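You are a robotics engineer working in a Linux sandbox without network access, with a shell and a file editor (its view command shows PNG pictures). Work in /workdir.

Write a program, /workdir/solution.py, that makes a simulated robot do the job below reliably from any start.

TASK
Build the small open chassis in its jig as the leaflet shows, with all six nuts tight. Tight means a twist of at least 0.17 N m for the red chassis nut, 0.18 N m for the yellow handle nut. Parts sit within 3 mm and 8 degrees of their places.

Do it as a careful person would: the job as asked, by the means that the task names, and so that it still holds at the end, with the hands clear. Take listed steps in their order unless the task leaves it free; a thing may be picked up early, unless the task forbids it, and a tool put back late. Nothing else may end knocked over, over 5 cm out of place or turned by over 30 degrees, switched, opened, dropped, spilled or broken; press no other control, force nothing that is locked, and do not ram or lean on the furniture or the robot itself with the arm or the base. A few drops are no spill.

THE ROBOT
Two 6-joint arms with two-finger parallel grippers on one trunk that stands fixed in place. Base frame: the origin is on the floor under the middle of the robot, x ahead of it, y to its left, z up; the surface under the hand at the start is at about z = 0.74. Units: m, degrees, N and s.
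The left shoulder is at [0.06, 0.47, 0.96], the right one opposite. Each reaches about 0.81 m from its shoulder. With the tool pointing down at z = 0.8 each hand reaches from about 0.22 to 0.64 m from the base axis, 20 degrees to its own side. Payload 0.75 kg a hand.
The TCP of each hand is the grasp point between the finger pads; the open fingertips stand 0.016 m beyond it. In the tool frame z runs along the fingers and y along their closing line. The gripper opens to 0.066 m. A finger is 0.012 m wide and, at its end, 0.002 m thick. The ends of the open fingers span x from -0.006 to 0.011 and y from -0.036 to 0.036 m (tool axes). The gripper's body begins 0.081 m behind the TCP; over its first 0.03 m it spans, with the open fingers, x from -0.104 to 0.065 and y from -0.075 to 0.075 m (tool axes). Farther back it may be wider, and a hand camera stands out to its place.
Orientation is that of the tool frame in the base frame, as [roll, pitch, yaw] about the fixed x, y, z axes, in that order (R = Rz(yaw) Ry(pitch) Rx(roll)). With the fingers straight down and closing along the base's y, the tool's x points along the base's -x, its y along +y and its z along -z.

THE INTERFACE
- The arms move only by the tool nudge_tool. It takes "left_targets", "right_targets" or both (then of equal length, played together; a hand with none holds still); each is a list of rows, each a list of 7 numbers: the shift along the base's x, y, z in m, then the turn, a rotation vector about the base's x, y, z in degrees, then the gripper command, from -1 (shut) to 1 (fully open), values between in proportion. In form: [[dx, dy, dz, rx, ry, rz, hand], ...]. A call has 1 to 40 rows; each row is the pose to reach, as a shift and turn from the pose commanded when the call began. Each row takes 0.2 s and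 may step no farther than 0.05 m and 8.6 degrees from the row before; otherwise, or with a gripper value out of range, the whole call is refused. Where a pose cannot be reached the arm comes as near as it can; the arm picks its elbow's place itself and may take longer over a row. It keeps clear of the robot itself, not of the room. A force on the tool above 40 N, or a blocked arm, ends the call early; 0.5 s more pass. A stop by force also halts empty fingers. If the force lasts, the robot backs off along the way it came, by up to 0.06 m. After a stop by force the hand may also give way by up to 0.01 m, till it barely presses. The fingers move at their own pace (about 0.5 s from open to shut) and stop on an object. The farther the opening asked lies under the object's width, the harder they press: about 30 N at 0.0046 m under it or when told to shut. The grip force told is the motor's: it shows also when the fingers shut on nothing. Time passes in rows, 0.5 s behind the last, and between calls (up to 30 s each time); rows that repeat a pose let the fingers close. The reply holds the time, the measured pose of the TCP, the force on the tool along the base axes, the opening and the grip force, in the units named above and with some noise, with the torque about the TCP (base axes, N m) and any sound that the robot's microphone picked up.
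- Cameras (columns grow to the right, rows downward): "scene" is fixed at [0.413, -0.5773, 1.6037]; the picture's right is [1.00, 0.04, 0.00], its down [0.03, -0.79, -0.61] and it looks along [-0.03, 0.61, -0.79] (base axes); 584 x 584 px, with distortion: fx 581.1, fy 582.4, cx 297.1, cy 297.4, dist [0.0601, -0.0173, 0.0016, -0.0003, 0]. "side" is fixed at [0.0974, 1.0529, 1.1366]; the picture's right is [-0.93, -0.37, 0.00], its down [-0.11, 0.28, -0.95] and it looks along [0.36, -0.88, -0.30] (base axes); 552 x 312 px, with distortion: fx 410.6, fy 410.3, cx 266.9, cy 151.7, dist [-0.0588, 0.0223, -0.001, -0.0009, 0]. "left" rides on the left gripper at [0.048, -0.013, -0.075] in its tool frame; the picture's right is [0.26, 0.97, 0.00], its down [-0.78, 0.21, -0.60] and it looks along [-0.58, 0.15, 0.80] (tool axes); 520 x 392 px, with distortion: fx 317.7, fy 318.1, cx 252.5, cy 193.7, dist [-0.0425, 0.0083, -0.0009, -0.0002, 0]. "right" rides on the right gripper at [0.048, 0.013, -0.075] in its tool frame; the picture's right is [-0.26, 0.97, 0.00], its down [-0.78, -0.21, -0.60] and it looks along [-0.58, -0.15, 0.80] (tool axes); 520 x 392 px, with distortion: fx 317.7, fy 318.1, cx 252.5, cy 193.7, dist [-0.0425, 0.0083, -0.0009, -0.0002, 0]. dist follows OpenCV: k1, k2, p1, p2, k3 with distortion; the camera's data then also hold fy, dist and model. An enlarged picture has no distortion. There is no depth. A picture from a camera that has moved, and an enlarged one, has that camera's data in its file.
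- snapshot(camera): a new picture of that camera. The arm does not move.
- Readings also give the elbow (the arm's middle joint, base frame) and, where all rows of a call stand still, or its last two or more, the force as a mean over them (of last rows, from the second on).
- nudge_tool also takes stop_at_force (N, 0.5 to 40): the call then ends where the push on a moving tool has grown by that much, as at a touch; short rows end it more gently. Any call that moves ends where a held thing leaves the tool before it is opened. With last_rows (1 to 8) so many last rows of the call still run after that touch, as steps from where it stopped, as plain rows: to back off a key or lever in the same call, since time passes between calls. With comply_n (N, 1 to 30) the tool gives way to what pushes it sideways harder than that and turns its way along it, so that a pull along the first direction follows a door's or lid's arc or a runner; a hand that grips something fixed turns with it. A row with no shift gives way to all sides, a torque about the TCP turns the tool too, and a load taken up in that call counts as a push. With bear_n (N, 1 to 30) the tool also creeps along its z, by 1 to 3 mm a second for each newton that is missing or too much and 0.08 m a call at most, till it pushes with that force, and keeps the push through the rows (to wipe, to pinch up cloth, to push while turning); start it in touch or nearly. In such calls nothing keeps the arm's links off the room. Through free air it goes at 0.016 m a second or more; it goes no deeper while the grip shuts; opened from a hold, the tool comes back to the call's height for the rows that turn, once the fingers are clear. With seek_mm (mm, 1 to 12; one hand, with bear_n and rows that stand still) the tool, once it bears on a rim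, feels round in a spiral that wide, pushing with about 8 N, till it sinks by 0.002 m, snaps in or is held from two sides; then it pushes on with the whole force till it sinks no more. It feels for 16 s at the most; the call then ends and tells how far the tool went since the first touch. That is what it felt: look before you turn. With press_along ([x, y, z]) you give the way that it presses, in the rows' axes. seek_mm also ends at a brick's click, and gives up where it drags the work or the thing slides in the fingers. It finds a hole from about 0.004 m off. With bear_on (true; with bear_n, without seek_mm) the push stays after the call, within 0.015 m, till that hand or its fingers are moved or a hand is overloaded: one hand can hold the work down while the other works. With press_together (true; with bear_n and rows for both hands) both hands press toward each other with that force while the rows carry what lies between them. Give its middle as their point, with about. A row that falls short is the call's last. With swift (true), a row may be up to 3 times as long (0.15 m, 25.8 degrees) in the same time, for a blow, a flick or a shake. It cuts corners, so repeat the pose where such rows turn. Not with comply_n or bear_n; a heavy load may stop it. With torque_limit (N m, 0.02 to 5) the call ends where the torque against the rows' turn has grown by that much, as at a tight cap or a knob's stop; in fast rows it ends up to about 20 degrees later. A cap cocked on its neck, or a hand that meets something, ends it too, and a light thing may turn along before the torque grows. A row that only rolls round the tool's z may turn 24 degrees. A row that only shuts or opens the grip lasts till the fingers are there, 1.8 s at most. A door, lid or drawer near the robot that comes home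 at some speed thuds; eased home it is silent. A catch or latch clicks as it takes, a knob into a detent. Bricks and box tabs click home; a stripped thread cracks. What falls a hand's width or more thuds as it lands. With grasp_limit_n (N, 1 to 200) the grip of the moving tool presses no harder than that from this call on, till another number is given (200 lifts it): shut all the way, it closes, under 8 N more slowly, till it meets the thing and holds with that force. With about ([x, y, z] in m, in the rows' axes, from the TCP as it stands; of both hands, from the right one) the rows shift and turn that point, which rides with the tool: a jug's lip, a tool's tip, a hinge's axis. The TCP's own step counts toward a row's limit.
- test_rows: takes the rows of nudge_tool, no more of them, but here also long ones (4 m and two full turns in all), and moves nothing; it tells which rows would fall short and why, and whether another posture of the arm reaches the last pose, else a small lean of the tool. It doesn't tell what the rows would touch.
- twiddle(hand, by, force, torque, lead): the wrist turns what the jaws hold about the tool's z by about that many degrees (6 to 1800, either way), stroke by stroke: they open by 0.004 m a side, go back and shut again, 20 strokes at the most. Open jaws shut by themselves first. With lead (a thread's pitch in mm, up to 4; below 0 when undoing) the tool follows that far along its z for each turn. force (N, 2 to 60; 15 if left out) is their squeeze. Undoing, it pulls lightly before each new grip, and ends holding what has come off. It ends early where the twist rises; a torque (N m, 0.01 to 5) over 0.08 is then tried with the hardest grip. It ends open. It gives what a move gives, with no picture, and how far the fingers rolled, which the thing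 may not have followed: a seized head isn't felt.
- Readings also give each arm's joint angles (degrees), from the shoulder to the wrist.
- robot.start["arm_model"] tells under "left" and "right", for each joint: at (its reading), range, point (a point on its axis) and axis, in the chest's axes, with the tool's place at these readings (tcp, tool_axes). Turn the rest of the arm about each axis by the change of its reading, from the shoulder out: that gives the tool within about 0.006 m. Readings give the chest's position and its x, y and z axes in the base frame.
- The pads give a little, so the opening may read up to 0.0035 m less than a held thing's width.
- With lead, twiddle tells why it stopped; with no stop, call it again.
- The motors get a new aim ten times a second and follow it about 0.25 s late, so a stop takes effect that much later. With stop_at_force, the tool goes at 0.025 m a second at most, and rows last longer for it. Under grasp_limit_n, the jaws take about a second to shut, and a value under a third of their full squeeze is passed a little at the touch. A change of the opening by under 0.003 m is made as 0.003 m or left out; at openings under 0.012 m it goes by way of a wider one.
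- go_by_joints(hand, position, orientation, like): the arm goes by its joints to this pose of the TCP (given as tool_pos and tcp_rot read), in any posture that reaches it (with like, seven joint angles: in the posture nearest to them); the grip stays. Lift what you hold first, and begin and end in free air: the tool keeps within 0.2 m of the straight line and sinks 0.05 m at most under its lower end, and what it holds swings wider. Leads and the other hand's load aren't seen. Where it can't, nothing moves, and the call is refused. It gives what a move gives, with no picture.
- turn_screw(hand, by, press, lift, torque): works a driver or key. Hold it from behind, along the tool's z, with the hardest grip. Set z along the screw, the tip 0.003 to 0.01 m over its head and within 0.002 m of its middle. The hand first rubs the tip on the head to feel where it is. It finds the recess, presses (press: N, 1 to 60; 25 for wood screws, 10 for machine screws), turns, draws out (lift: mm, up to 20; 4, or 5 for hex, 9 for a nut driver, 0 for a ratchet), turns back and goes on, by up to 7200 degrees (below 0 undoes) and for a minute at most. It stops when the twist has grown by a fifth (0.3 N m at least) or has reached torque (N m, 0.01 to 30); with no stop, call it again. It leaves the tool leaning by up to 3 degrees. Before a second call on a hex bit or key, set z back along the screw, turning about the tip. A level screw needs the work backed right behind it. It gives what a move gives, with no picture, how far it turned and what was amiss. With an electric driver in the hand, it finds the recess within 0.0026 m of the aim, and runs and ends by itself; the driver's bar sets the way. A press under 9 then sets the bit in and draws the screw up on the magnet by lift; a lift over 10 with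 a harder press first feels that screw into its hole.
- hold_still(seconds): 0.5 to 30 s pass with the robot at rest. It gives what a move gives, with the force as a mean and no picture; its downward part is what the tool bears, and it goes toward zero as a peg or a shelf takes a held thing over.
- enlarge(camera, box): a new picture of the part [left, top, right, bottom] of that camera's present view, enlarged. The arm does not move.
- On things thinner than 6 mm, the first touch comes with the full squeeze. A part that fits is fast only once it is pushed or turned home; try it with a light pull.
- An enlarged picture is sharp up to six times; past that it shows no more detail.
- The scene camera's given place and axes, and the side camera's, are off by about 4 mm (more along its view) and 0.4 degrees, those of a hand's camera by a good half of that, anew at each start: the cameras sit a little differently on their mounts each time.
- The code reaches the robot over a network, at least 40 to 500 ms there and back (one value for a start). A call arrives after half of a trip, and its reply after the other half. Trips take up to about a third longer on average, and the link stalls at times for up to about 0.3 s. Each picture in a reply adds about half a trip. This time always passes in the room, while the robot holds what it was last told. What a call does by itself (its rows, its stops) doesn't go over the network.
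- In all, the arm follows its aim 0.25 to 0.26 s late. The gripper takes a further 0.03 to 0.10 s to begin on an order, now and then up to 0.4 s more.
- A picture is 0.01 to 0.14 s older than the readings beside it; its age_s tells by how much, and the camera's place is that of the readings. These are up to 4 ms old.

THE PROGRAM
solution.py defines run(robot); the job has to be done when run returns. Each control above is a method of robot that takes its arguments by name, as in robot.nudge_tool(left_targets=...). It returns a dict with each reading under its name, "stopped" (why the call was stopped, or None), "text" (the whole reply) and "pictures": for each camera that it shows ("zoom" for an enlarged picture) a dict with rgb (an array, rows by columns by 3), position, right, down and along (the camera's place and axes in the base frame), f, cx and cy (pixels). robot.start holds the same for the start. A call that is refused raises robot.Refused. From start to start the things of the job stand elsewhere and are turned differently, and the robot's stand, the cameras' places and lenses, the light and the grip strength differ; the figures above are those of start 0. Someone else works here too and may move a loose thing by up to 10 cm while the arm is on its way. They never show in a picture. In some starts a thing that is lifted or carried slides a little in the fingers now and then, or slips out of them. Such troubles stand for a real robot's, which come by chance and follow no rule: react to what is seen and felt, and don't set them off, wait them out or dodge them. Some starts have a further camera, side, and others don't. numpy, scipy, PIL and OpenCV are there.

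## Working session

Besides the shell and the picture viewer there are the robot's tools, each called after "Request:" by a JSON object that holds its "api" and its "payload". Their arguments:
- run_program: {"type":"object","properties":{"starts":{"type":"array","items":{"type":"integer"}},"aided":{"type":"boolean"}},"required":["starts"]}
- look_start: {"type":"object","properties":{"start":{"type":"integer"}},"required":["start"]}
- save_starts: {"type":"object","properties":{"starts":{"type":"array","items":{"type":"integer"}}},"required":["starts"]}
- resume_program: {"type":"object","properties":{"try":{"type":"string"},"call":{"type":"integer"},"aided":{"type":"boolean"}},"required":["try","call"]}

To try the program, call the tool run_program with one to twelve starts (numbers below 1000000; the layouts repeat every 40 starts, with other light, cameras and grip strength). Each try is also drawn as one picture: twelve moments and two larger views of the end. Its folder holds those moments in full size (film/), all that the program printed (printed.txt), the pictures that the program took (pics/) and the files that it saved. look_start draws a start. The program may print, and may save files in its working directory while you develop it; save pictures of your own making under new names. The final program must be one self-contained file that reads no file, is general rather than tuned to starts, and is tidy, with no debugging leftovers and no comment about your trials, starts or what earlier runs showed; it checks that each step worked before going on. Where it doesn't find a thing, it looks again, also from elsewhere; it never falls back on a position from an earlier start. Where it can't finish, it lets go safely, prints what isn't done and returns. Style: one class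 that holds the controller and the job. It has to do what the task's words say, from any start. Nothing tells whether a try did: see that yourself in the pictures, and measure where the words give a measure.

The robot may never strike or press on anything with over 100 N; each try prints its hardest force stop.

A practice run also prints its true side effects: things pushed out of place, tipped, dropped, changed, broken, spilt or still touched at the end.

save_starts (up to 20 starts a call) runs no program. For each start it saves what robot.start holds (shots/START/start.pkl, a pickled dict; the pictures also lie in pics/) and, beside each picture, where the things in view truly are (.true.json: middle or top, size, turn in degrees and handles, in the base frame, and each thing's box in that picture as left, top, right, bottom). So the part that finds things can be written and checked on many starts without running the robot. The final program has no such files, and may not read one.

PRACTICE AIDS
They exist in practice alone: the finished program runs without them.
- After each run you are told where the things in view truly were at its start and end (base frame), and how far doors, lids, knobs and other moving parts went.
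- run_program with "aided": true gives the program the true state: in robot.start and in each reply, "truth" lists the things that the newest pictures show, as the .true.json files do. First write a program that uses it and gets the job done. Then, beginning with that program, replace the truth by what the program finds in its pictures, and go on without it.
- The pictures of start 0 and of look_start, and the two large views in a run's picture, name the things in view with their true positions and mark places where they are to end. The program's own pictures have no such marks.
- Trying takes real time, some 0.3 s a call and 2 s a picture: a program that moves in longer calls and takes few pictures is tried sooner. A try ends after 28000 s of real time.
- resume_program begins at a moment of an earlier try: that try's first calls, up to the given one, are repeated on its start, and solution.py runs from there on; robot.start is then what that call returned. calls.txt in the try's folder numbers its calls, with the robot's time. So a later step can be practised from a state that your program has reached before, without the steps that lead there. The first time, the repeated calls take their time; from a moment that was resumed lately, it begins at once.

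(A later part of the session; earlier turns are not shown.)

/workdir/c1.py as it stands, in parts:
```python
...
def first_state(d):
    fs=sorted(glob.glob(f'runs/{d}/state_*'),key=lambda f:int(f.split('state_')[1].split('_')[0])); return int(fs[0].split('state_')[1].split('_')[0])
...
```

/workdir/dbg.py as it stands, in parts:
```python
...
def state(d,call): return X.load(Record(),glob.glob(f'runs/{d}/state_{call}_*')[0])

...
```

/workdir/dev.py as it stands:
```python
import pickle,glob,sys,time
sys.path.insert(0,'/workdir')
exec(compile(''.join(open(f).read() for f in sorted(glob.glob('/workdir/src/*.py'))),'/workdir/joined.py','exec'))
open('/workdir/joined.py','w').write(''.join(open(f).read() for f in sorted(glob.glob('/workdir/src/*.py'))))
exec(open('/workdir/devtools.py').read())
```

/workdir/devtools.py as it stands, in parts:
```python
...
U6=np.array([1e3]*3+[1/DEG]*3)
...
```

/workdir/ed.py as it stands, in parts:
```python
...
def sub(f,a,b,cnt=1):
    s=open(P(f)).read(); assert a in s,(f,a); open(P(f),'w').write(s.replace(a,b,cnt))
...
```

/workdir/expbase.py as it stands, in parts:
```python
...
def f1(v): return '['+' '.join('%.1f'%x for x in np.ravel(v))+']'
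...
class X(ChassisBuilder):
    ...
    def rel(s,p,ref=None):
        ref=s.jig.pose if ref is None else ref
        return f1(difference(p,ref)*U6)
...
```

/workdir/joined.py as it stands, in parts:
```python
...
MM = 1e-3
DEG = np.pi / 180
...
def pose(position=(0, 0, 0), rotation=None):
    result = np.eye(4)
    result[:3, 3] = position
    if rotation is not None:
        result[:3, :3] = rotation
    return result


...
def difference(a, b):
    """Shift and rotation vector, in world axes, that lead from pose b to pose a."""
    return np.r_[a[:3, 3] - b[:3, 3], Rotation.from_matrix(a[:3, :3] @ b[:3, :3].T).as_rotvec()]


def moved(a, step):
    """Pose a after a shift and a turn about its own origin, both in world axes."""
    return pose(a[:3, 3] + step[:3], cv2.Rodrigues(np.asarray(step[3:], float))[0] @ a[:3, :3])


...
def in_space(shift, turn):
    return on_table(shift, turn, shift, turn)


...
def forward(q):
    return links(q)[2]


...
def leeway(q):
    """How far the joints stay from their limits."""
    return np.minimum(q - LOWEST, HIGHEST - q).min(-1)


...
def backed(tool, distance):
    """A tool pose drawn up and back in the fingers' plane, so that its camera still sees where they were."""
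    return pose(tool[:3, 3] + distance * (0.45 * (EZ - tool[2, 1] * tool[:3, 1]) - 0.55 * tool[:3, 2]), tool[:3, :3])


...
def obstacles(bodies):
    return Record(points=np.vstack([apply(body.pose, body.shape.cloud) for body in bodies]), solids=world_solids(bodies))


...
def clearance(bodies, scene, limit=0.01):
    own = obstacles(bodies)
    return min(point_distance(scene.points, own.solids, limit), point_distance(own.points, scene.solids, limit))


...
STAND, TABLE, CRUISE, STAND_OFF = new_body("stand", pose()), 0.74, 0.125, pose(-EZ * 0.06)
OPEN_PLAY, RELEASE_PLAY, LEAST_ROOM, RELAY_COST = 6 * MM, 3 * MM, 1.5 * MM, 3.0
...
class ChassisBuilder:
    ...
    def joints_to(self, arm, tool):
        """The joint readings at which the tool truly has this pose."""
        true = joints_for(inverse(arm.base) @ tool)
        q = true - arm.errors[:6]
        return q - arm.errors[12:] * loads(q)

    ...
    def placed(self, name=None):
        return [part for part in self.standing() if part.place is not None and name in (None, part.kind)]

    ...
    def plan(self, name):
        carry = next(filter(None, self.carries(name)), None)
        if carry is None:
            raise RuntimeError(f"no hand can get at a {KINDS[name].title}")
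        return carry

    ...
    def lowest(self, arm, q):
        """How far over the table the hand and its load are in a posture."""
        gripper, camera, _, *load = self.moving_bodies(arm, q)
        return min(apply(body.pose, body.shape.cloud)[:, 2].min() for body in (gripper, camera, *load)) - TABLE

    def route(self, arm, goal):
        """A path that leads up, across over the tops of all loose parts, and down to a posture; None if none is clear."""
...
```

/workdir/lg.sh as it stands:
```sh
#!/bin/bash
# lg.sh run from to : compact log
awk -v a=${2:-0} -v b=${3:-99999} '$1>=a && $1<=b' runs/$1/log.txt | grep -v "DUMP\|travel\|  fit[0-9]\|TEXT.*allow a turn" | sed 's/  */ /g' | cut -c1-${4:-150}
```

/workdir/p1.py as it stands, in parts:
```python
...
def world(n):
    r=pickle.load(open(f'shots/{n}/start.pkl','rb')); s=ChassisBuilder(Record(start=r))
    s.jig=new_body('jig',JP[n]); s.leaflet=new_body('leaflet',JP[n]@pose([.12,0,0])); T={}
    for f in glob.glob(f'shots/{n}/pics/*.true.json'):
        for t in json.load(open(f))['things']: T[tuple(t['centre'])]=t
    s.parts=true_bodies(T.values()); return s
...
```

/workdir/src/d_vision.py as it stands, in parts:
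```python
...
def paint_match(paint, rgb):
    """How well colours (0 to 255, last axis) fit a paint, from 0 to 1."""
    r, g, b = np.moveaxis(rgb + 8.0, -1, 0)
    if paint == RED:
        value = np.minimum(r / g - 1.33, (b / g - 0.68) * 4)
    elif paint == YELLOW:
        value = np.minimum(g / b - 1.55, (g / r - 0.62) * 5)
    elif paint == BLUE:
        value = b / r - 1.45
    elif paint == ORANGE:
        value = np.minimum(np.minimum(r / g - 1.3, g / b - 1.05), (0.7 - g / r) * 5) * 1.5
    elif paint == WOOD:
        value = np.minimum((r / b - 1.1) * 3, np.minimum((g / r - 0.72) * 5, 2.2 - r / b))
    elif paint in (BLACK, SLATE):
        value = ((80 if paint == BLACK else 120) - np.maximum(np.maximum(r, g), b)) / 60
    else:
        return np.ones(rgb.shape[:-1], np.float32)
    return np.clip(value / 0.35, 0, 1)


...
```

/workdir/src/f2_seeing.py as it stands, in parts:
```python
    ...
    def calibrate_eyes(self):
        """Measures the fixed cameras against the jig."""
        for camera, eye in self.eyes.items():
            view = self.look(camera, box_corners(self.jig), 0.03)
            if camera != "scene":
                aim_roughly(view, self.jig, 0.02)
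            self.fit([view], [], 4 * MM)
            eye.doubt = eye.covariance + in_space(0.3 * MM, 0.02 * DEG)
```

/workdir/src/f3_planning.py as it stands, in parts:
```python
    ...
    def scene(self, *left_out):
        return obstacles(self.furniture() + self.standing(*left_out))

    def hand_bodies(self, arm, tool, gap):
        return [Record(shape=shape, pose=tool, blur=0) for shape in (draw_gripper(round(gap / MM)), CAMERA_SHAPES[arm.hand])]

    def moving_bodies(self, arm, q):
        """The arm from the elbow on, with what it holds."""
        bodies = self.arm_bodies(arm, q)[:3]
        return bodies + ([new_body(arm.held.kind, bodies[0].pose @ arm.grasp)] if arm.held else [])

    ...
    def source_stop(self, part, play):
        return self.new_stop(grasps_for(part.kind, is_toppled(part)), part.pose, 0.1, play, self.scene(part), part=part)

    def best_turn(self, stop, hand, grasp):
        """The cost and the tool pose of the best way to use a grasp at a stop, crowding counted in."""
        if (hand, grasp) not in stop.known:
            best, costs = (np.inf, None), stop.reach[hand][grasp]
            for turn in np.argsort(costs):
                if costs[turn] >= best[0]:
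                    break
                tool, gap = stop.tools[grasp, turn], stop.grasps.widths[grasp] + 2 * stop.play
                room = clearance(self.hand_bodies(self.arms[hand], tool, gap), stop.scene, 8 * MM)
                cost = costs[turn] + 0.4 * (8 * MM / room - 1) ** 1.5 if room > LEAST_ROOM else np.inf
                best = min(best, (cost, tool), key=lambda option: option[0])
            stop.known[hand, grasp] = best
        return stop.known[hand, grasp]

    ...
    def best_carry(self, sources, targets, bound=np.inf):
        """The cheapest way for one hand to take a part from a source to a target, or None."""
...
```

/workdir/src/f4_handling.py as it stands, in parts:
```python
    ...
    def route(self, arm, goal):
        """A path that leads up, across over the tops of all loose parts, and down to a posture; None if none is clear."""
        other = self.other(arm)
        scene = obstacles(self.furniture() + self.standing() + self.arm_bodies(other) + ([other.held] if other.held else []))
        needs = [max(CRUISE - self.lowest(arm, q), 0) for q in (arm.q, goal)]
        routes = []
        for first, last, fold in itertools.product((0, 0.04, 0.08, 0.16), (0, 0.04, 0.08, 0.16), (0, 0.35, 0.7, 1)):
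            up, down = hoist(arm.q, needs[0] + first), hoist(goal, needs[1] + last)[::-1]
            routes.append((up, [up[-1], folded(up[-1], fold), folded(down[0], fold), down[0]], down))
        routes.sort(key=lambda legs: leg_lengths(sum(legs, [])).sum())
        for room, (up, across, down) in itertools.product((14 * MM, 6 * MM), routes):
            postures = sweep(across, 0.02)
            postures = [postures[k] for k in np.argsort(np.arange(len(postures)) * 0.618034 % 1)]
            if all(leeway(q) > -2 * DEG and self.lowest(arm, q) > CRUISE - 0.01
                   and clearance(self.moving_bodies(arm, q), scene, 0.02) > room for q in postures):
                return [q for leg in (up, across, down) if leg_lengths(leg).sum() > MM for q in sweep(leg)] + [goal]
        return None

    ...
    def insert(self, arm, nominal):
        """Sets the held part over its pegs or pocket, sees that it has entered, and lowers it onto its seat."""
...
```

```bash
cd /workdir && awk '$1>=1215' runs/040_start66/log.txt | cut -c1-330; cat r18.py; grep -h "robot's body\|out of reach" runs/040_*/log.txt | cut -c1-250
```

```text
1221  1265s     settle 14 q3 27 [0.9 0.7 4.4 1.8 -1.6 -0.1]
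1224  1265s     fit190 long m=0.68 n=405 d [-0.2 -0.1 -0.2 -0.2 0.1 0.0] sd [0.2 0.2 0.2 0.1 0.3 0.1] eyes [0.67, 0.75, 0.64] [-0.3 0.1 -0.4 -0.0 -0.1 0.0] 0.1s
1224  1265s    measured long [2.1 6.1 57.3 1.6 -1.5 -0.1] F [8.1 7.6 -2.8] gap 19.1
1224  1265s     settle 0 q3 27 [0.5 0.7 4.6 1.6 -1.5 -0.0]
1228  1267s     fit191 long m=0.67 n=413 d [0.2 -0.1 0.2 -0.2 -0.3 0.0] sd [0.2 0.2 0.2 0.1 0.3 0.1] eyes [0.66, 0.75, 0.64] [0.0 -0.1 0.2 -0.0 -0.0 -0.0] 0.2s
1228  1267s    measured long [1.9 5.8 54.9 1.2 -1.6 -0.0] F [-3.1 -1.9 4.6] gap 19.1
1229  1271s     wriggled
1232  1271s     fit192 long m=0.67 n=411 d [0.2 0.5 0.3 0.8 0.1 -0.0] sd [0.2 0.2 0.2 0.1 0.3 0.1] eyes [0.64, 0.75, 0.65] [0.1 0.0 0.2 0.1 -0.1 -0.0] 0.1s
1232  1271s    measured long [1.0 6.3 55.0 1.1 -0.3 -0.5] F [2.9 1.6 -3.1] gap 19.1
1236  1273s     fit193 long m=0.68 n=401 d [0.1 -0.5 1.0 0.2 -0.2 -0.2] sd [0.2 0.2 0.2 0.1 0.3 0.1] eyes [0.68, 0.74, 0.64] [0.6 -0.4 1.0 0.0 0.4 -0.1] 0.1s
1236  1273s    measured long [4.4 9.2 83.4 2.9 -2.1 -0.7] F [-3.8 -3.2 -0.3] gap 19.1
1237  1274s SETBACK RuntimeError('the right hand is held up on its way') < next_step:2398 next_step:2235 deliver:2361 deliver:1961 insert:1979 enter:2000 settle:2352 settle:1172 expect:1216
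1238  1275s DUMP
1240  1277s DUMP
1240  1277s SETBACK RuntimeError('the right arm finds no clear way') < next_step:2398 next_step:2235 deliver:2361 deliver:1961 insert:1976 travel:2354 travel:1753
1241  1278s DUMP
1242  1280s DUMP
1242  1280s SETBACK RuntimeError('the right arm finds no clear way') < next_step:2398 next_step:2235 deliver:2361 deliver:1961 insert:1976 travel:2354 travel:1753
1243  1281s DUMP
1244  1282s DUMP
1244  1282s SETBACK RuntimeError('the right arm finds no clear way') < next_step:2398 next_step:2235 deliver:2361 deliver:1959 put_down:1966 travel:2354 travel:1753
1245  1284s DUMP
1246  1285s DUMP
1246  1285s SETBACK RuntimeError('the right arm finds no clear way') < next_step:2398 next_step:2235 deliver:2361 deliver:1959 put_down:1966 travel:2354 travel:1753
1247  1288s DUMP
1248  1289s DUMP
1248  1289s SETBACK RuntimeError('the right arm finds no clear way') < next_step:2398 next_step:2235 deliver:2361 deliver:1959 put_down:1966 travel:2354 travel:1753
1249  1291s DUMP
1250  1292s DUMP
1250  1292s SETBACK RuntimeError('the right arm finds no clear way') < next_step:2398 next_step:2235 deliver:2361 deliver:1959 put_down:1966 travel:2354 travel:1753
1251  1294s DUMP
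1251  1294s SETBACK RuntimeError('the right arm finds no clear way') < deliver:2361 deliver:1959 put_down:1966 travel:2354 travel:1753
1251  1294s END cpu 155
from dbg import *
np.set_printoptions(suppress=True,precision=0,linewidth=200)
def replies(d):
    f=open(f'runs/{d}/replies.pkl','rb')
    try:
        while True: yield pickle.load(f)
    except EOFError: pass
s=state('038_start21',195)
for a in s.arms.values(): a.errors*=0; a.base=a.shoulder
stand=obstacles([new_body('stand',np.eye(4))])
def gaps(a): return np.array([clearance([b],stand,0.1) for b in s.arm_bodies(a)])*1e3
if __name__=='__main__':
  for d in sys.argv[1:]:
    n=0
    for k,r in replies(d):
        for l in r.get('text','').split('\n'):
            if 'out of reach' in l and n<5:
                n+=1; ChassisBuilder.read(s,r); a=s.arms[l.split()[0]]
                print(d[9:],k,a.hand,a.q/DEG,a.tool[:3,3]*1e3,'x',a.tool[:3,0]*10,'z',a.tool[:3,2]*10,'g%.0f'%(a.gap*1e3),gaps(a),l[l.index('('):][-42:-20])
1311  2381s TEXT ["right hand out of reach, approached as far as the arm can: row 5 (row 5: the arm would meet the robot's body; short by 0.004 m and 0.0 degrees)"]
 203   422s TEXT ["left hand out of reach, approached as far as the arm can: row 3 (row 3: the arm would meet the robot's body; short by 0.014 m and 0.0 degrees)"]
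1156  1942s TEXT ["right hand out of reach, approached as far as the arm can: row 4 (row 4: the arm would meet the robot's body; short by 0.006 m and 0.0 degrees)"]
```

```bash
cd /workdir && cat src/e_arm.py
```

```text
# ---------------------------------------------------------------- the arms (shoulder at the origin, six joints)

UPPER_ARM, KINK, FOREARM, WRIST = np.hypot(0.3, 0.06), np.arctan2(0.3, 0.06), 0.3, 0.2
TOOL_AXES = rot_y(90 * DEG)
LOWEST = np.array([-170, -95, 16, -150, 12, -168]) * DEG
HIGHEST = np.array([170, 69, 170, 150, 121, 168]) * DEG
FOLDED = np.array([0, -35, 120, 0, 80, 0]) * DEG
FULL_GAP, FINGERTIP, PAD = 66 * MM, np.array([3, 0, 16]) * MM, np.array([3, 0, 13]) * MM


def links(q):
    """Frames of the upper arm, the forearm and the tool; the first two run along their x."""
    upper = rot_z(q[0]) @ rot_y(q[1] - KINK)
    fore = rot_z(q[0]) @ rot_y(q[1] + q[2] - 90 * DEG)
    hand = fore @ rot_x(q[3]) @ rot_y(q[4]) @ rot_x(q[5])
    elbow = upper[:, 0] * UPPER_ARM
    return pose(rotation=upper), pose(elbow, fore), pose(elbow + fore[:, 0] * FOREARM + hand[:, 0] * WRIST, hand @ TOOL_AXES)


def forward(q):
    return links(q)[2]


def joints_for(tool):
    """Joint angles for one tool pose or a stack of them; too far off, the arm is stretched toward it."""
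    wrist = tool[..., :3, 3] - WRIST * tool[..., :3, 2]
    swing, span = np.arctan2(wrist[..., 1], wrist[..., 0]), norm(wrist)
    rise = np.arcsin(wrist[..., 2] / span)
    rise = rise + np.arccos(np.clip((UPPER_ARM ** 2 + span ** 2 - FOREARM ** 2) / (2 * UPPER_ARM * span), -1, 1))
    bend = np.pi - np.arccos(np.clip((UPPER_ARM ** 2 + FOREARM ** 2 - span ** 2) / (2 * UPPER_ARM * FOREARM), -1, 1))
    fore = Rotation.from_euler("ZY", np.stack([swing, bend - rise], -1).reshape(-1, 2)).as_matrix()
    m = np.swapaxes(fore.reshape(tool[..., :3, :3].shape), -1, -2) @ tool[..., :3, :3] @ TOOL_AXES.T
    return np.stack([swing, KINK - rise, bend + 90 * DEG - KINK, np.arctan2(m[..., 1, 0], -m[..., 2, 0]),
                     np.arccos(np.clip(m[..., 0, 0], -1, 1)), np.arctan2(m[..., 0, 1], m[..., 0, 2])], -1)


def leeway(q):
    """How far the joints stay from their limits."""
    return np.minimum(q - LOWEST, HIGHEST - q).min(-1)


def joint_axes(q):
    """A point on each joint's axis, the axes, and the tool's pose."""
    upper, fore, tool = links(q)
    wrist = tool[:3, 3] - WRIST * tool[:3, 2]
    points = np.array([0 * EZ, 0 * EZ, fore[:3, 3], wrist, wrist, wrist])
    pitch = fore[:3, :3] @ rot_x(q[3])[:, 1]
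    return points, np.array([EZ, upper[:3, 1], upper[:3, 1], fore[:3, 0], pitch, tool[:3, 2]]), tool


def jacobian(q):
    points, axes, tool = joint_axes(q)
    return np.hstack([np.cross(axes, tool[:3, 3] - points), axes]).T


def loads(q):
    """The turning load of the arm's weight on each joint, as weight times lever in rough units."""
    points, axes, tool = joint_axes(q)
    masses = ((points[2], 0.45, 2), (points[3], 1.0, 3), (apply(tool, [-0.02, 0, -0.11]), 1.2, 6))
    return sum(weight * (np.cross(spot - points, -EZ) * axes).sum(1) * (np.arange(6) < count) for spot, weight, count in masses)


SAG = np.array([0, 1.0, 0.6, 5.0, 2.0, 5.0]) * DEG
FRICTION = np.array([0.14, 0.2, 0.19, 0.1, 0.13, 0.15]) * DEG
SLACK = np.array([0.05, 0.03, 0.05, 0.12, 0.08, 0.15]) * DEG
LOAD_FRICTION = np.array([0, 0.5, 0.45, 0.1, 0.5, 0.2])


def trailing(q, way):
    """By how much the soft joints come to rest beside their aim after moving the given way."""
    sag = SAG * loads(q)
    return sag - way * (FRICTION + LOAD_FRICTION * np.abs(sag))


def grip_for(gap):
    return float(np.clip(2 * gap / FULL_GAP - 1, -1, 1))


def tool_turn(yaw, lean=0.0):
    """Fingers down and closing square to the yaw, their tips leant toward it."""
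    return rot_z(yaw) @ rot_y(-lean) @ np.diag([-1.0, 1.0, -1.0])


def backed(tool, distance):
    """A tool pose drawn up and back in the fingers' plane, so that its camera still sees where they were."""
    return pose(tool[:3, 3] + distance * (0.45 * (EZ - tool[2, 1] * tool[:3, 1]) - 0.55 * tool[:3, 2]), tool[:3, :3])


@functools.lru_cache(maxsize=None)
def draw_gripper(gap):
    """The gripper in its tool frame, at a gap in mm."""
    shape = new_shape()
    for k in (-1, 1):
        def section(x0, x1, y0, y1, z):
            return (x0, x1, *sorted((k * (gap / 2 + y0), k * (gap / 2 + y1))), z)
        add_wedge(shape, section(-2, 8, 0.08, 1.7, 16), section(-18.6, 17.1, 4.7, 22.1, -30))
        add_wedge(shape, section(-18.6, 17.1, 4.7, 22.1, -30), section(-30, 26, 6, 26, -52), edges=False)
        add_wedge(shape, section(-30, 26, 6, 26, -52), section(-30, 26, 0, 26, -74), edges=False)
    add_solid(shape, rectangle(-25, 25, -77, 77), -100, -76)
    add_solid(shape, rectangle(-112, -25, -30, 30), -140, -90)
    add_solid(shape, rectangle(-35, 35, -40, 40), -215, -100)
    return finish(shape, 15 * MM)


def draw_camera(side):
    shape = new_shape()
    add_solid(shape, rectangle(25, 65, side * 12 - 15, side * 12 + 15), -100, -69)
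    return finish(shape, 15 * MM)


def draw_link(length, radius):
    shape = new_shape()
    add_solid(shape, ring(0, 0, radius, 8), -0.5 * radius, length / MM + 0.5 * radius, pose(rotation=TOOL_AXES))
    return finish(shape, 30 * MM)


CAMERA_SHAPES = dict(left=draw_camera(-1), right=draw_camera(1))
LINK_SHAPES = draw_link(FOREARM, 50), draw_link(UPPER_ARM, 60)


def paced(length, step):
    """Distances along a way, at most a step apart, that start and end gently."""
    count = max(2, int(np.ceil(1.4 * length / step)))
    speeds = np.minimum(1.0, np.minimum(np.arange(1, count + 1) / 2, (np.arange(count, 0, -1) / 3.5) ** 1.5))
    return np.cumsum(speeds) / speeds.sum() * length


def leg_lengths(postures):
    return np.maximum(norm(np.diff(postures, axis=0) * [0.55, 0.5, 0.4, 0.3, 0.35, 0.33]), 1e-6)


def sweep(postures, step=0.045):
    """Postures along straight legs in joint space."""
    ends = np.r_[0, np.cumsum(leg_lengths(postures))]
    distances = paced(ends[-1], step)
    return list(np.array([np.interp(distances, ends, column) for column in np.array(postures).T]).T)


def hoist(q, height):
    """Postures in which the tool rises; where the arm is too short to go straight up, the shoulder swings it."""
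    postures, count = [q], int(height / 0.02) + 1
    for _ in range(count):
        q, tool = postures[-1], forward(postures[-1])
        straight = joints_for(raised(tool, height / count))
        fits = leeway(straight) >= min(leeway(q), 3 * DEG) and np.abs(straight - q).max() < 14 * DEG
        postures.append(straight if fits else q - np.eye(6)[1] * height / count / norm(tool[:2, 3]))
    return postures


def folded(q, share):
    """A posture with the hand drawn in toward the shoulder."""
    return q + share * (FOLDED - q) * [0, 1, 1, 1, 1, 0]


@functools.lru_cache(maxsize=None)
def grasps_for(name, toppled=False):
    """Tool poses in a part's frame, the width that each spans, and how awkward it is."""
    poses, widths, costs = [], [], []
    for hold in (hold for hold in KINDS[name].holds if hold.toppled == toppled):
        for x, yaw, lean in itertools.product(hold.spots, hold.yaws, np.arange(-40, 56, 5) * DEG):
            turn = tool_turn(yaw, lean)
            poses.append(hold.frame @ pose(np.array([x, 0, hold.tip + 5 * MM * abs(np.sin(lean))]) - turn @ FINGERTIP, turn))
            widths.append(hold.width)
            costs.append(hold.cost + (lean / (28 * DEG)) ** 2 * (1 if lean >= 0 else 3) + (x / (45 * MM)) ** 2)
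    return Record(name=name, toppled=toppled, poses=np.array(poses), widths=np.array(widths), costs=np.array(costs))


def strain(q):
    """How awkward postures are; infinite for those that cannot be taken."""
    cost = (np.maximum(52 * DEG - q[..., 2], 0) / (13 * DEG)) ** 2 + (np.maximum(6 * DEG - leeway(q), 0) / (4 * DEG)) ** 2
    return np.where(leeway(q) < 0, np.inf, cost + 0.1 * q[..., 5] ** 2)


# ---------------------------------------------------------------- keeping clear

def obstacles(bodies):
    return Record(points=np.vstack([apply(body.pose, body.shape.cloud) for body in bodies]), solids=world_solids(bodies))


def point_distance(points, solids, limit):
    """About how near the points come to the solids, up to a limit."""
    planes, middles, reaches = solids
    points = points[((points > (middles - reaches[:, None]).min(0) - limit) &
                     (points < (middles + reaches[:, None]).max(0) + limit)).all(1)]
    squares = (points ** 2).sum(1)[:, None] - 2 * points @ middles.T + (middles ** 2).sum(1)
    point, solid = np.nonzero(squares < (reaches + limit) ** 2)
    outside = np.einsum("nkj,nj->nk", planes[solid, :, :3], points[point]) - planes[solid, :, 3]
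    return outside.max(1).min(initial=limit)


def clearance(bodies, scene, limit=0.01):
    own = obstacles(bodies)
    return min(point_distance(scene.points, own.solids, limit), point_distance(own.points, scene.solids, limit))


def overlaps(part, others, pegged=False):
    """Whether a part would reach well into others; it is lifted a little, lest their faces lie flush.
    Pegged others may pass through its middle."""
    points = part.shape.cloud if pegged else np.vstack([part.shape.cloud, part.shape.middles])
    return bool(others) and point_distance(apply(raised(part.pose, 3 * MM), points), world_solids(others), MM) < -1.5 * MM
```

```bash
cd /workdir && sed -i 's/if .out of reach. in l and n<5:/if "out of reach" in l and k>n+6:/; s/n+=1; Chassis/n=k; Chassis/' r18.py && OMP_NUM_THREADS=1 python3 r18.py $(ls runs | grep -E "^0(3[4-9]|40)") 2>&1 | cut -c1-200; cat > c4.py <<'E'
from dbg import *
s=state('040_start66',1240); a=s.arms['right']; print(a.q/DEG,leeway(a.q)/DEG,s.lowest(a,a.q))
for p in s.placed(): print(p.kind,s.rel(p.pose))
E
OMP_NUM_THREADS=1 python3 c4.py
```

```text
170 154 left [-72.  60.  50.  -3.  46.  13.] [ 253. -153.  769.] x [-1.  9. -4.] z [ 1. -4. -9.] g36 [-12.  28.  53. -39.] 's body; short by 0.00
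170 162 left [-72.  60.  49.  -2.  45.  13.] [ 257. -160.  775.] x [-1.  9. -4.] z [ 1. -4. -9.] g36 [-10.  30.  56. -39.] 's body; short by 0.01
170 170 left [-72.  60.  49.  -2.  45.  13.] [ 257. -160.  775.] x [-1.  9. -4.] z [ 1. -4. -9.] g36 [-10.  30.  56. -39.] 's body; short by 0.01
170 178 left [-72.  61.  49.  -2.  45.  13.] [ 256. -160.  775.] x [-1.  9. -4.] z [ 1. -4. -9.] g36 [-10.  30.  56. -39.] 's body; short by 0.01
170 186 left [-72.  61.  49.  -2.  45.  13.] [ 256. -160.  773.] x [-1.  9. -4.] z [ 1. -4. -9.] g36 [-10.  30.  55. -39.] 's body; short by 0.01
170 194 left [-72.  61.  48.  -2.  45.  13.] [ 256. -161.  775.] x [-1.  9. -4.] z [ 1. -4. -9.] g36 [-10.  30.  56. -39.] 's body; short by 0.01
170 202 left [-72.  61.  49.  -2.  45.  13.] [ 256. -162.  775.] x [-1.  9. -4.] z [ 1. -4. -9.] g36 [-10.  30.  56. -39.] 's body; short by 0.01
20 242 right [  55.   30.  114.   38.   46. -122.] [ 201. -114.  772.] x [ 8. -5. -4.] z [-4.  2. -9.] g36 [ -4.  46.  62. -45.] 's body; short by 0.00
20 1116 right [  41.   21.  136.   61.   28. -132.] [ 238. -208.  762.] x [ 4. -8. -4.] z [-2.  4. -9.] g36 [ -8.  49.  55. -37.] 's body; short by 0.00
21 68 left [ -98.  -46.  147.    9.   87. -103.] [ 78. 374. 957.] x [-10.  -1.  -2.] z [  2.   1. -10.] g66 [ -7.  41.  96. -41.] 's body; short by 0.00
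21 118 left [ -98.  -47.  147.    9.   86. -103.] [ 78. 373. 957.] x [-10.  -1.  -2.] z [  2.   1. -10.] g66 [ -8.  41.  96. -42.] 's body; short by 0.00
21 173 left [ -95.  -44.  152.   12.   75. -109.] [ 91. 355. 931.] x [-10.  -2.  -2.] z [  2.   0. -10.] g66 [ -8.  59.  71. -38.] 's body; short by 0.00
21 251 left [ -1. -63. 149.   3.  90.  27.] [134. 478. 972.] x [-9.  5. -0.] z [  1.   0. -10.] g66 [ -8.  26.  93. -52.] 's body; short by 0.01
21 290 left [ 68. -58. 148.  -2.  91.  89.] [ 97. 537. 972.] x [-9.  4. -0.] z [  0.  -0. -10.] g66 [-20.  27. 100. -56.] 's body; short by 0.00
21 331 left [ 75. -58. 148.  -2.  91.  91.] [ 88. 542. 971.] x [-10.   3.  -0.] z [  0.  -0. -10.] g66 [-20.  26. 100. -51.] 's body; short by 0.00
21 372 left [ 74. -58. 148.  -2.  91.  91.] [ 89. 541. 972.] x [-10.   3.  -0.] z [  0.  -0. -10.] g66 [-20.  27. 100. -51.] 's body; short by 0.00
21 410 left [ 74. -57. 148.  -2.  91.  90.] [ 89. 541. 971.] x [-10.   3.  -0.] z [  0.  -0. -10.] g66 [-20.  27. 100. -52.] 's body; short by 0.00
21 448 left [ 67. -58. 148.  -3.  91.  88.] [ 99. 536. 972.] x [-9.  4. -0.] z [  0.  -0. -10.] g66 [-20.  27. 100. -56.] 's body; short by 0.00
21 489 left [ 74. -58. 148.  -2.  91.  90.] [ 89. 541. 972.] x [-10.   3.  -0.] z [  0.  -0. -10.] g66 [-20.  27. 100. -51.] 's body; short by 0.00
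22 228 left [-67.  23. 115.   3.  41. -56.] [213. 129. 788.] x [-10.   2.  -0.] z [  0.   0. -10.] g18 [ -1.   3.  63. -45.] 's body; short by 0.00
22 350 left [-26. -11. 156.   3.  34.  53.] [222. 397. 820.] x [-1. 10.  0.] z [  0.   0. -10.] g17 [  7.  35.  48. -10.] 's body; short by 0.01
60 1311 right [ 75.  49.  60.  -2.  64. -26.] [215.  80. 813.] x [  2. -10.  -1.] z [  1.   1. -10.] g32 [ -8.  19.  95. -43.] 's body; short by 0.00
60 1339 right [ 72.  41.  79.  11.  41. -38.] [213.  77. 806.] x [ 2. -9. -3.] z [-0.  3. -9.] g32 [ -7.  12.  71. -47.] 's body; short by 0.00
62 203 left [-68.  21. 114.   4.  45.  18.] [211. 125. 806.] x [-0. 10.  0.] z [  0.   0. -10.] g18 [ -6.  21.  76. -43.] 's body; short by 0.01
62 219 left [-68.  20. 114.   3.  45.  33.] [210. 126. 811.] x [ 2. 10.  0.] z [  0.   0. -10.] g18 [ -7.  25.  79. -42.] 's body; short by 0.01
62 235 left [-65.  23. 115.  -4.  42. 101.] [209. 130. 792.] x [10.  3. -0.] z [ -0.  -0. -10.] g18 [ -6.  41.  71. -44.] 's body; short by 0.00
62 1156 right [ 65.  27. 127. -44.  52. 148.] [ 275. -269.  771.] x [-5.  6. -6.] z [ 4. -4. -8.] g36 [-13.  19.  25. -48.] 's body; short by 0.00
62 1442 left [-64.  30. 108.  -4.  32.  32.] [247.  77. 767.] x [ 0. 10. -2.] z [  0.  -2. -10.] g30 [-13.  36.  55. -52.] 's body; short by 0.00
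62 1450 left [-64.  30. 108.  -5.  31.  32.] [248.  73. 768.] x [ 0. 10. -2.] z [  0.  -2. -10.] g30 [-12.  37.  55. -52.] 's body; short by 0.01
62 1458 left [-64.  30. 108.  -5.  31.  32.] [249.  73. 768.] x [ 0. 10. -2.] z [  0.  -2. -10.] g30 [-12.  37.  55. -52.] 's body; short by 0.01
62 1466 left [-64.  30. 108.  -5.  31.  32.] [249.  73. 768.] x [ 0. 10. -2.] z [  0.  -2. -10.] g30 [-12.  37.  55. -52.] 's body; short by 0.01
62 1474 left [-64.  30. 108.  -5.  31.  32.] [249.  73. 768.] x [ 0. 10. -2.] z [  0.  -2. -10.] g30 [-12.  37.  55. -52.] 's body; short by 0.01
62 1482 left [-64.  30. 108.  -5.  31.  32.] [249.  73. 768.] x [ 0. 10. -2.] z [  0.  -2. -10.] g30 [-12.  37.  55. -52.] 's body; short by 0.01
62 1490 left [-64.  30. 108.  -5.  31.  32.] [249.  73. 768.] x [ 0. 10. -2.] z [  0.  -2. -10.] g30 [-12.  37.  55. -52.] 's body; short by 0.01
62 1508 left [-69.  44.  80.   5.  60.  19.] [248.  23. 766.] x [ 0. 10.  1.] z [  0.   1. -10.] g30 [-13.  36.  59. -45.] 's body; short by 0.00
62 1516 left [-69.  44.  80.   5.  59.  19.] [249.  19. 765.] x [ 0. 10.  1.] z [  1.   1. -10.] g30 [-13.  36.  58. -45.] 's body; short by 0.00
62 1524 left [-69.  44.  80.   5.  59.  19.] [248.  17. 765.] x [ 0. 10.  1.] z [  0.   1. -10.] g30 [-13.  36.  58. -45.] t's body; short by 0.0
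62 1532 left [-69.  44.  80.   5.  58.  19.] [250.  16. 764.] x [ 0. 10.  1.] z [  1.   1. -10.] g30 [-12.  36.  57. -45.] 's body; short by 0.01
62 1540 left [-69.  44.  80.   5.  58.  19.] [250.  17. 764.] x [ 0. 10.  1.] z [  1.   1. -10.] g30 [-12.  36.  57. -45.] t's body; short by 0.0
62 1548 left [-69.  44.  80.   5.  59.  19.] [249.  17. 764.] x [ 0. 10.  1.] z [  1.   1. -10.] g30 [-12.  36.  57. -45.] 's body; short by 0.00
62 1556 left [-69.  44.  80.   5.  58.  19.] [250.  16. 764.] x [ 0. 10.  1.] z [  1.   1. -10.] g30 [-12.  37.  57. -45.] t's body; short by 0.0
62 1574 left [-70.  47.  74.   9.  73.  17.] [249.  36. 773.] x [ 0. 10.  3.] z [  1.   3. -10.] g30 [-13.  36.  59. -41.] 's body; short by 0.00
62 1590 left [-61.  27. 116. -34.  18.  62.] [244.  69. 775.] x [ 0.  9. -4.] z [ 0. -4. -9.] g30 [-13.  34.  53. -48.] 's body; short by 0.00
62 1606 left [-65.  32. 104.   4.  44.  24.] [248.  94. 765.] x [ 0. 10.  0.] z [  0.   0. -10.] g30 [-14.  36.  56. -54.] 's body; short by 0.00
62 1614 left [-65.  32. 104.   4.  43.  24.] [249.  90. 765.] x [ 0. 10. -0.] z [  0.  -0. -10.] g30 [-12.  37.  55. -54.] 's body; short by 0.00
62 1622 left [-65.  32. 104.   3.  42.  24.] [249.  88. 765.] x [ 0. 10. -0.] z [  1.  -0. -10.] g30 [-12.  37.  55. -54.] 's body; short by 0.00
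62 1630 left [-65.  32. 104.   4.  42.  24.] [250.  89. 765.] x [ 0. 10. -0.] z [  1.  -0. -10.] g30 [-12.  37.  55. -54.] t's body; short by 0.0
62 1638 left [-65.  32. 104.   3.  42.  24.] [249.  89. 764.] x [ 0. 10. -0.] z [  1.  -0. -10.] g30 [-12.  37.  55. -54.] t's body; short by 0.0
62 1646 left [-65.  32. 104.   4.  42.  24.] [249.  89. 765.] x [ 0. 10. -0.] z [  1.  -0. -10.] g30 [-12.  37.  55. -54.] 's body; short by 0.00
62 1654 left [-65.  32. 104.   3.  41.  24.] [250.  86. 765.] x [ 0. 10. -0.] z [  1.  -0. -10.] g30 [-12.  38.  55. -54.] 's body; short by 0.00
62 1672 left [-63.  30. 108.  -4.  33.  32.] [246.  79. 767.] x [ 0. 10. -2.] z [  0.  -2. -10.] g30 [-14.  36.  56. -52.] 's body; short by 0.00
62 1680 left [-63.  30. 108.  -4.  33.  32.] [246.  79. 767.] x [ 0. 10. -2.] z [  0.  -2. -10.] g30 [-14.  36.  56. -52.] t's body; short by 0.0
62 1688 left [-63.  30. 108.  -4.  33.  32.] [246.  79. 767.] x [ 0. 10. -2.] z [  0.  -2. -10.] g30 [-14.  36.  56. -52.] 's body; short by 0.01
62 1696 left [-63.  30. 108.  -4.  33.  32.] [246.  79. 767.] x [ 0. 10. -2.] z [  0.  -2. -10.] g30 [-14.  36.  56. -52.] t's body; short by 0.0
62 1704 left [-63.  30. 108.  -4.  33.  32.] [246.  79. 767.] x [ 0. 10. -2.] z [  0.  -2. -10.] g30 [-14.  36.  56. -52.] t's body; short by 0.0
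62 1712 left [-63.  30. 108.  -4.  33.  32.] [246.  79. 767.] x [ 0. 10. -2.] z [  0.  -2. -10.] g30 [-14.  36.  56. -52.] t's body; short by 0.0
62 1720 left [-63.  30. 108.  -4.  33.  32.] [246.  79. 767.] x [ 0. 10. -2.] z [  0.  -2. -10.] g30 [-14.  36.  56. -52.] t's body; short by 0.0
62 1738 left [-61.  26. 117. -13.  25.  42.] [244. 100. 770.] x [ 0. 10. -2.] z [  0.  -2. -10.] g30 [-13.  33.  56. -46.] 's body; short by 0.00
[ 44.24  66.26  12.48  -8.09 104.4  -42.95] -3.520899329056486 0.12159504399262644
foot [62.0 99.3 8.3 -0.0 -0.0 91.1]
foot [-62.3 89.6 8.3 -0.0 -0.0 89.7]
foot [59.6 -90.4 8.3 0.0 -0.0 89.8]
foot [-61.1 -89.8 8.2 -0.0 0.0 -89.1]
```

```bash
cd /workdir && cat ed.py && cat > /tmp/e.py <<'E'
import sys; sys.path.insert(0,'/workdir')
from ed import *
sub('d_vision.py','''    """How well colours (0 to 255, last axis) fit a paint, from 0 to 1."""''','''    """How well colours (0 to 255, last axis) fit a paint, from 0 to 1; wood may be bleached by too much light."""''')
sub('d_vision.py','''value = np.minimum((r / b - 1.1) * 3, np.minimum((g / r - 0.72) * 5, 2.2 - r / b))''',
 '''value = np.minimum(np.maximum((r / b - 1.1) * 3, (r - 256) / 20), np.minimum((g / r - 0.72) * 5, 2.2 - r / b))''')
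sub('f4_handling.py','''            if all(leeway(q) > -2 * DEG and self.lowest(arm, q) > CRUISE - 0.01''','''            if all(leeway(q) > min(leeway(arm.q), 0) - 2 * DEG and self.lowest(arm, q) > CRUISE - 0.01''')
E
python3 /tmp/e.py; OMP_NUM_THREADS=1 python3 c1.py 040_start66 038_start20 038_start26; sed -n 1,60p src/a_geom.py | grep -n "def \|^[A-Z]"
```

```text
def P(f): return '/workdir/src/'+f+('' if f.endswith('.py') else '.py')
def sub(f,a,b,cnt=1):
    s=open(P(f)).read(); assert a in s,(f,a); open(P(f),'w').write(s.replace(a,b,cnt))
def cut(f,a,b,new):
    s=open(P(f)).read(); i=s.index(a); j=s.index(b,i) if b else len(s); open(P(f),'w').write(s[:i]+new+s[j:])
040_start66 10 0.63 0.63 0.63 0.63 0.63 0.63 0.63 0.63 0.63 0.63 [-11.7 -4.2 7.5 -0.4 0.5 -0.1] [40.7 20.9 -17.9 0.9 -1.6 0.7]
038_start20 11 0.63 0.63 0.62 0.63 0.65 0.65 0.63 0.65 0.66 0.62 [14.7 -18.9 3.6 -1.1 -1.0 -1.1] [-15.8 16.0 0.1 0.6 0.6 0.7]
038_start26 11 0.67 0.66 0.66 0.66 0.66 0.66 0.66 0.66 0.66 0.66 [8.2 -1.9 9.5 0.0 0.2 0.3] [0.2 -0.5 -0.7 -0.0 -0.0 -0.0]
11:MM = 1e-3
12:DEG = np.pi / 180
13:EX, EY, EZ = np.eye(3)
14:HANDS = ("left", "right")
19:def rot_x(a):
24:def rot_y(a):
29:def rot_z(a):
34:def pose(position=(0, 0, 0), rotation=None):
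42:def inverse(a):
46:def apply(a, points):
50:def difference(a, b):
55:def moved(a, step):
60:def raised(a, height):
```

```bash
cd /workdir && cat > /tmp/e.py <<'E'
import sys; sys.path.insert(0,'/workdir')
from ed import *
sub('f2_seeing.py','''        """Measures the fixed cameras against the jig."""
        for camera, eye in self.eyes.items():''','''        """Measures the fixed cameras against the jig; a further one that does not show it well is left unused."""
        for camera, eye in self.eyes.items():''')
sub('f2_seeing.py','''            eye.doubt = eye.covariance + in_space(0.3 * MM, 0.02 * DEG)
''','''            eye.doubt = eye.covariance + in_space(0.3 * MM, 0.02 * DEG)
        self.eyes = {camera: eye for camera, eye in self.eyes.items() if camera == "scene" or eye.match > 0.5}
''')
sub('f3_planning.py','''    def moving_bodies(self, arm, q):''','''    def hand_room(self, arm, tool, gap, scene):
        """How clear the hand is of a scene. The robot itself keeps it off its stand, and goes by its readings in that."""
        told = arm.shoulder @ forward(self.joints_to(arm, tool))
        return min(clearance(self.hand_bodies(arm, tool, gap), scene, 8 * MM),
                   clearance(self.hand_bodies(arm, told, gap), obstacles([STAND]), 4 * MM) + 4 * MM)

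    def moving_bodies(self, arm, q):''')
sub('f3_planning.py','''room = clearance(self.hand_bodies(self.arms[hand], tool, gap), stop.scene, 8 * MM)''','''room = self.hand_room(self.arms[hand], tool, gap, stop.scene)''')
E
python3 /tmp/e.py; cat > p8.py <<'E'
from c1 import *
import p1
ERR=[]
for d in sorted(glob.glob('runs/03[468]*')+glob.glob('runs/040*')):
    d=os.path.basename(d)
    try: s=state(d,first_state(d))
    except Exception: continue
    if s.prepared: ERR.append((d,{h:a.errors for h,a in s.arms.items()},s.jig.pose))
if __name__=='__main__':
  for n in map(int,sys.argv[1:]):
   for d,err,jig in ERR[n%4::4]:
    s=p1.world(n); out=[]; t0=time.time()
    for h,a in s.arms.items(): a.errors=err[h]; a.base=moved(a.shoulder,a.errors[6:12])
    for p in s.parts:
        if p.pose[0,3]<0.27:
            best=None
            for play in (OPEN_PLAY,RELEASE_PLAY):
                src=s.source_stop(p,play); best=best or s.best_carry([src],[src])
            out.append(f'{p.kind}{p.pose[0,3]*1e3:.0f}:'+('%.1f'%best.cost if best else 'NONE'))
    print(n,d,round(time.time()-t0),*out,flush=True)
E
(OMP_NUM_THREADS=1 timeout 550 python3 p8.py 20 22 > /tmp/p1a.txt 2>&1 &  OMP_NUM_THREADS=1 timeout 550 python3 p8.py 21 26 31 > /tmp/p1b.txt 2>&1; wait); cat /tmp/p1a.txt /tmp/p1b.txt
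```

```text
20 034_start120 0 foot252:0.3 foot244:0.3 foot205:1.8 upright220:0.3 red244:0.3
20 034_start129 0 foot252:0.3 foot244:0.3 foot205:1.9 upright220:0.4 red244:0.4
20 034_start137 0 foot252:0.3 foot244:0.4 foot205:1.8 upright220:0.4 red244:0.4
20 036_start160 0 foot252:0.3 foot244:0.6 foot205:1.8 upright220:0.3 red244:0.6
20 036_start166 0 foot252:0.3 foot244:0.3 foot205:1.8 upright220:0.4 red244:0.3
20 036_start174 0 foot252:0.3 foot244:0.4 foot205:1.8 upright220:0.4 red244:0.3
20 038_start20 0 foot252:0.3 foot244:0.3 foot205:2.2 upright220:0.4 red244:0.4
20 038_start24 0 foot252:0.3 foot244:0.3 foot205:1.8 upright220:0.4 red244:0.3
20 038_start28 0 foot252:0.3 foot244:0.3 foot205:1.8 upright220:0.4 red244:0.3
20 040_start101 0 foot252:0.3 foot244:0.3 foot205:1.8 upright220:0.3 red244:0.3
20 040_start62 0 foot252:0.4 foot244:0.6 foot205:2.0 upright220:0.3 red244:0.6
22 034_start125 1 foot248:0.2 foot211:1.6 foot241:0.7 long218:13.3 upright229:0.1
22 034_start134 1 foot248:0.2 foot211:1.6 foot241:0.7 long218:13.3 upright229:0.1
22 034_start139 1 foot248:0.2 foot211:1.6 foot241:0.7 long218:13.3 upright229:0.1
22 036_start162 1 foot248:0.2 foot211:1.6 foot241:0.7 long218:13.3 upright229:0.1
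22 036_start170 1 foot248:0.5 foot211:1.6 foot241:0.7 long218:13.3 upright229:0.2
22 036_start178 1 foot248:0.2 foot211:1.6 foot241:0.7 long218:13.3 upright229:0.1
22 038_start22 1 foot248:0.2 foot211:1.9 foot241:0.7 long218:13.3 upright229:0.1
22 038_start26 1 foot248:0.2 foot211:1.6 foot241:0.7 long218:13.3 upright229:0.1
22 038_start30 1 foot248:0.3 foot211:1.6 foot241:0.7 long218:13.3 upright229:0.1
22 040_start60 1 foot248:0.5 foot211:1.6 foot241:0.8 long218:13.3 upright229:0.4
21 034_start122 0 foot241:0.5 foot203:1.9 foot210:1.6 upright215:0.1 red264:0.1
21 034_start132 0 foot241:0.6 foot203:1.9 foot210:1.6 upright215:0.1 red264:0.1
21 034_start138 0 foot241:0.5 foot203:1.9 foot210:1.6 upright215:0.1 red264:0.2
21 036_start161 0 foot241:0.5 foot203:1.9 foot210:1.6 upright215:0.1 red264:0.1
21 036_start167 0 foot241:0.6 foot203:1.9 foot210:1.6 upright215:0.1 red264:0.1
21 036_start177 0 foot241:0.5 foot203:1.9 foot210:1.6 upright215:0.1 red264:0.1
21 038_start21 0 foot241:0.5 foot203:2.0 foot210:1.6 upright215:0.1 red264:0.1
21 038_start25 0 foot241:0.5 foot203:1.9 foot210:1.6 upright215:0.1 red264:0.1
21 038_start29 0 foot241:0.5 foot203:1.9 foot210:1.6 upright215:0.1 red264:0.2
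21 040_start21 0 foot241:0.5 foot203:2.0 foot210:1.6 upright215:0.1 red264:0.1
21 040_start66 0 foot241:0.5 foot203:1.9 foot210:1.6 upright215:0.1 red264:0.1
26 034_start125 0 foot240:0.4
26 034_start134 0 foot240:0.4
26 034_start139 0 foot240:0.4
26 036_start162 0 foot240:0.8
26 036_start170 0 foot240:0.7
26 036_start178 0 foot240:0.4
26 038_start22 0 foot240:0.4
26 038_start26 0 foot240:0.4
26 038_start30 0 foot240:0.8
26 040_start60 0 foot240:1.2
31 034_start126 0 foot246:0.2
31 034_start135 0 foot246:0.4
31 034_start50 0 foot246:0.2
31 036_start165 0 foot246:0.3
31 036_start172 0 foot246:0.2
31 036_start179 0 foot246:0.2
31 038_start23 0 foot246:0.2
31 038_start27 0 foot246:0.2
31 038_start31 0 foot246:0.4
31 040_start61 0 foot246:0.2
```

```bash
cd /workdir && cat > c5.py <<'E'
from dbg import *
for d,c,n in (('040_start62',195,'foot'),('040_start62',1145,'red'),('040_start62',1501,'carrier'),('040_start62',1731,'carrier'),('036_start170',146,'foot')):
    try: s=state(d,c)
    except IndexError: continue
    s.grasp_costs={}
    c=s.plan(n); a=c.arm; told=a.shoulder@forward(s.joints_to(a,c.take))
    print('   ',f1(difference(told,c.take)*U6),[round(clearance(s.hand_bodies(a,t,c.width+.012),obstacles([STAND]),.05)*1e3) for t in (c.take,told,backed(told,.02),backed(told,.048))])
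s=state('040_start66',1240); a=s.arms['right']; print(len(s.route(a,a.parking)))
E
OMP_NUM_THREADS=1 python3 c5.py; ./lg.sh 040_start21 240 275 | cut -c1-200;  ./lg.sh 040_start21 750 790 | cut -c1-200; ./lg.sh 040_start60 120 150 | cut -c1-200
```

```text
 195   409s PLAN foot left cost 1.6 w 6.0 tip [0.0 0.0 25.4] lean 5 from [-169.1 33.0 -0.0 0.0 0.0 33.8] to [-60.1 89.9 8.2 0.0 0.0 0.0]  0.2s
    [-13.6 -12.4 -4.0 0.6 -2.4 -2.1] [13, 2, 2, 13]
1145  1911s PLAN red right cost 3.1 w 24.0 tip [0.0 0.0 9.2] lean 40 from [-84.4 -368.5 0.0 0.0 0.0 -29.6] to [-60.1 89.9 62.5 0.0 0.0 0.0]  1.3s
    [-25.6 -15.2 -4.8 2.6 2.7 -3.4] [32, 13, 12, 12]
1501  2461s PLAN carrier left cost 7.9 w 6.500000000000001 tip [-38.0 0.0 9.5] lean 0 from [-131.3 -39.7 0.0 -0.0 0.0 90.1] to [-0.0 35.0 42.5 0.0 0.0 0.0]  15.8s
    [-13.8 -14.3 -2.7 0.7 -2.4 -1.9] [21, 3, 3, 25]
1731  2733s PLAN carrier left cost 7.9 w 6.500000000000001 tip [-38.0 0.0 9.5] lean 0 from [-131.3 -39.7 0.0 -0.0 0.0 90.1] to [-0.0 35.0 42.5 0.0 0.0 0.0]  15.6s
    [-13.8 -14.3 -2.7 0.7 -2.4 -1.9] [21, 3, 3, 25]
 146   354s PLAN foot left cost 2.7 w 6.0 tip [0.0 0.0 27.5] lean 30 from [-119.2 -255.8 -0.0 -0.0 0.0 67.4] to [60.3 89.8 8.3 0.0 0.0 0.0]  0.0s
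    [-7.2 -2.0 -5.2 2.4 -2.6 -2.8] [34, 27, 27, 27]
47
 242 540s measured foot [-0.4 -0.3 -0.0 0.1 -0.1 -0.0] F [0.8 2.0 -6.2] gap 12.6
 242 540s DELIVERED foot [-60.0 -90.6 8.3 0.0 0.0 90.0] True
 247 554s INSPECT foot 2 0.64 0.58 0.61 0.53 0.67 0.58 0.62 0.65
 248 556s PLAN long left cost 0.6 w 20.0 tip [-15.0 0.0 6.9] lean 10 from [-83.4 169.6 -0.0 -0.0 0.0 176.6] to [60.0 0.2 22.6 -0.0 0.0 90.0] 0.1s
 255 570s SETBACK RuntimeError("the hand's camera does not see the long rail") < next_step:2398 next_step:2245 pick:2359 pick:1905 locate:1824
 262 580s SURVEY [297.0 165.1 750.0] missing {} 1s
 262 580s carrier[166.6 -341.9 0.0 0.0] carrier[-38.9 -243.1 0.0 0.0] handle[-93.5 -157.3 0.0 0.0] red[-11.3 -389.4 0.0 0.0] red[34.7 -377.6 0.0 0.0] 
 263 583s PLAN long left cost 1.0 w 20.0 tip [15.0 0.0 7.7] lean 20 from [-74.4 176.9 -0.0 -0.0 0.0 176.2] to [60.0 0.2 22.6 -0.0 0.0 90.0] 0.0s
 266 587s SETBACK RuntimeError('the long rail is not where it was') < next_step:2398 next_step:2245 pick:2359 pick:1899 confirm:1805
 271 596s SURVEY [306.0 172.3 750.0] missing {} 1s
 271 596s carrier[166.6 -341.9 0.0 0.0] carrier[-38.9 -243.1 0.0 0.0] handle[-93.5 -157.3 0.0 0.0] red[-11.3 -389.4 0.0 0.0] red[34.7 -377.6 0.0 0.0] 
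 272 599s PLAN long left cost 1.3 w 20.0 tip [-45.0 0.0 6.4] lean 5 from [-75.1 198.9 -0.0 -0.0 0.0 175.5] to [60.0 0.2 22.6 -0.0 0.0 90.0] 0.0s
 757 1374s settle 3 q3 152 [2.7 0.7 4.5 -0.3 -1.0 0.7]
 760 1381s picked gap 21.6 sq 21.1 tips in part [0.1 -0.1 8.3]
 762 1391s STOPPED stopped in row 39 (right hand): the held thing left the tool; the commanded pose is now the measured one
 762 1391s TEXT ['heard: thud', 'stopped in row 39 (right hand): the held thing left the tool; the commanded pose is now the measured one']
 763 1392s dump the red nut has left the right hand
 770 1400s SURVEY [380.3 -11.6 911.3] missing {} 5s
 770 1400s carrier[166.6 -341.9 0.0 0.0] carrier[-38.9 -243.1 0.0 0.0] handle[-93.5 -157.3 0.0 0.0] yellow[60.7 -327.8 0.0 0.0] yellow[-41.9 -321.4 0.
 771 1406s PLAN red right cost 1.7 w 24.0 tip [0.0 0.0 7.3] lean 15 from [-145.7 -321.9 0.0 0.0 -0.0 -50.8] to [-60.4 89.8 62.5 0.0 0.0 0.0] 0.0s
 779 1421s settle 1 q3 136 [1.8 2.9 4.7 0.6 -0.3 0.1]
 782 1427s picked gap 22.7 sq 21.1 tips in part [-0.1 -0.6 8.0]
 788 1438s measured red [-0.1 0.1 26.2 0.3 -0.7 1.7] F [1.4 0.4 4.0] gap 22.4
 120 311s measured foot [-0.1 -0.1 -0.3 0.3 -0.3 -0.6] F [2.7 4.6 -6.2] gap 30.0
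 120 311s DELIVERED foot [59.5 -90.4 8.3 -0.0 0.0 179.4] True
 121 314s PLAN foot left cost 0.5 w 24.0 tip [0.0 0.0 7.5] lean 0 from [-126.4 274.7 -0.0 -0.0 0.0 33.1] to [60.5 89.7 8.3 0.0 0.0 0.0] 0.0s
 131 345s settle 1 q3 143 [2.7 -3.5 4.6 -0.7 -0.9 0.2]
 134 351s SETBACK RuntimeError('the foot has left the left hand') < next_step:2398 next_step:2245 pick:2359 pick:1913 rise:1203 follow:1136 play:1120
 135 353s dump the foot has left the left hand
 143 366s SURVEY [266.7 313.8 791.3] missing {} 33s
 143 366s upright[-159.1 18.4 -0.0 0.0] carrier[5.0 -304.2 -0.0 0.0] red[-137.1 -255.1 -0.0 0.0] yellow[-151.2 -394.1 -0.0 0.0] carrier[7.2 -234.2 -0.
 144 399s PLAN foot left cost 1.0 w 6.0 tip [0.0 0.0 25.0] lean 0 from [-126.8 274.1 -0.3 0.4 0.7 33.7] to [60.5 89.7 8.3 0.0 0.0 0.0] 0.1s
```

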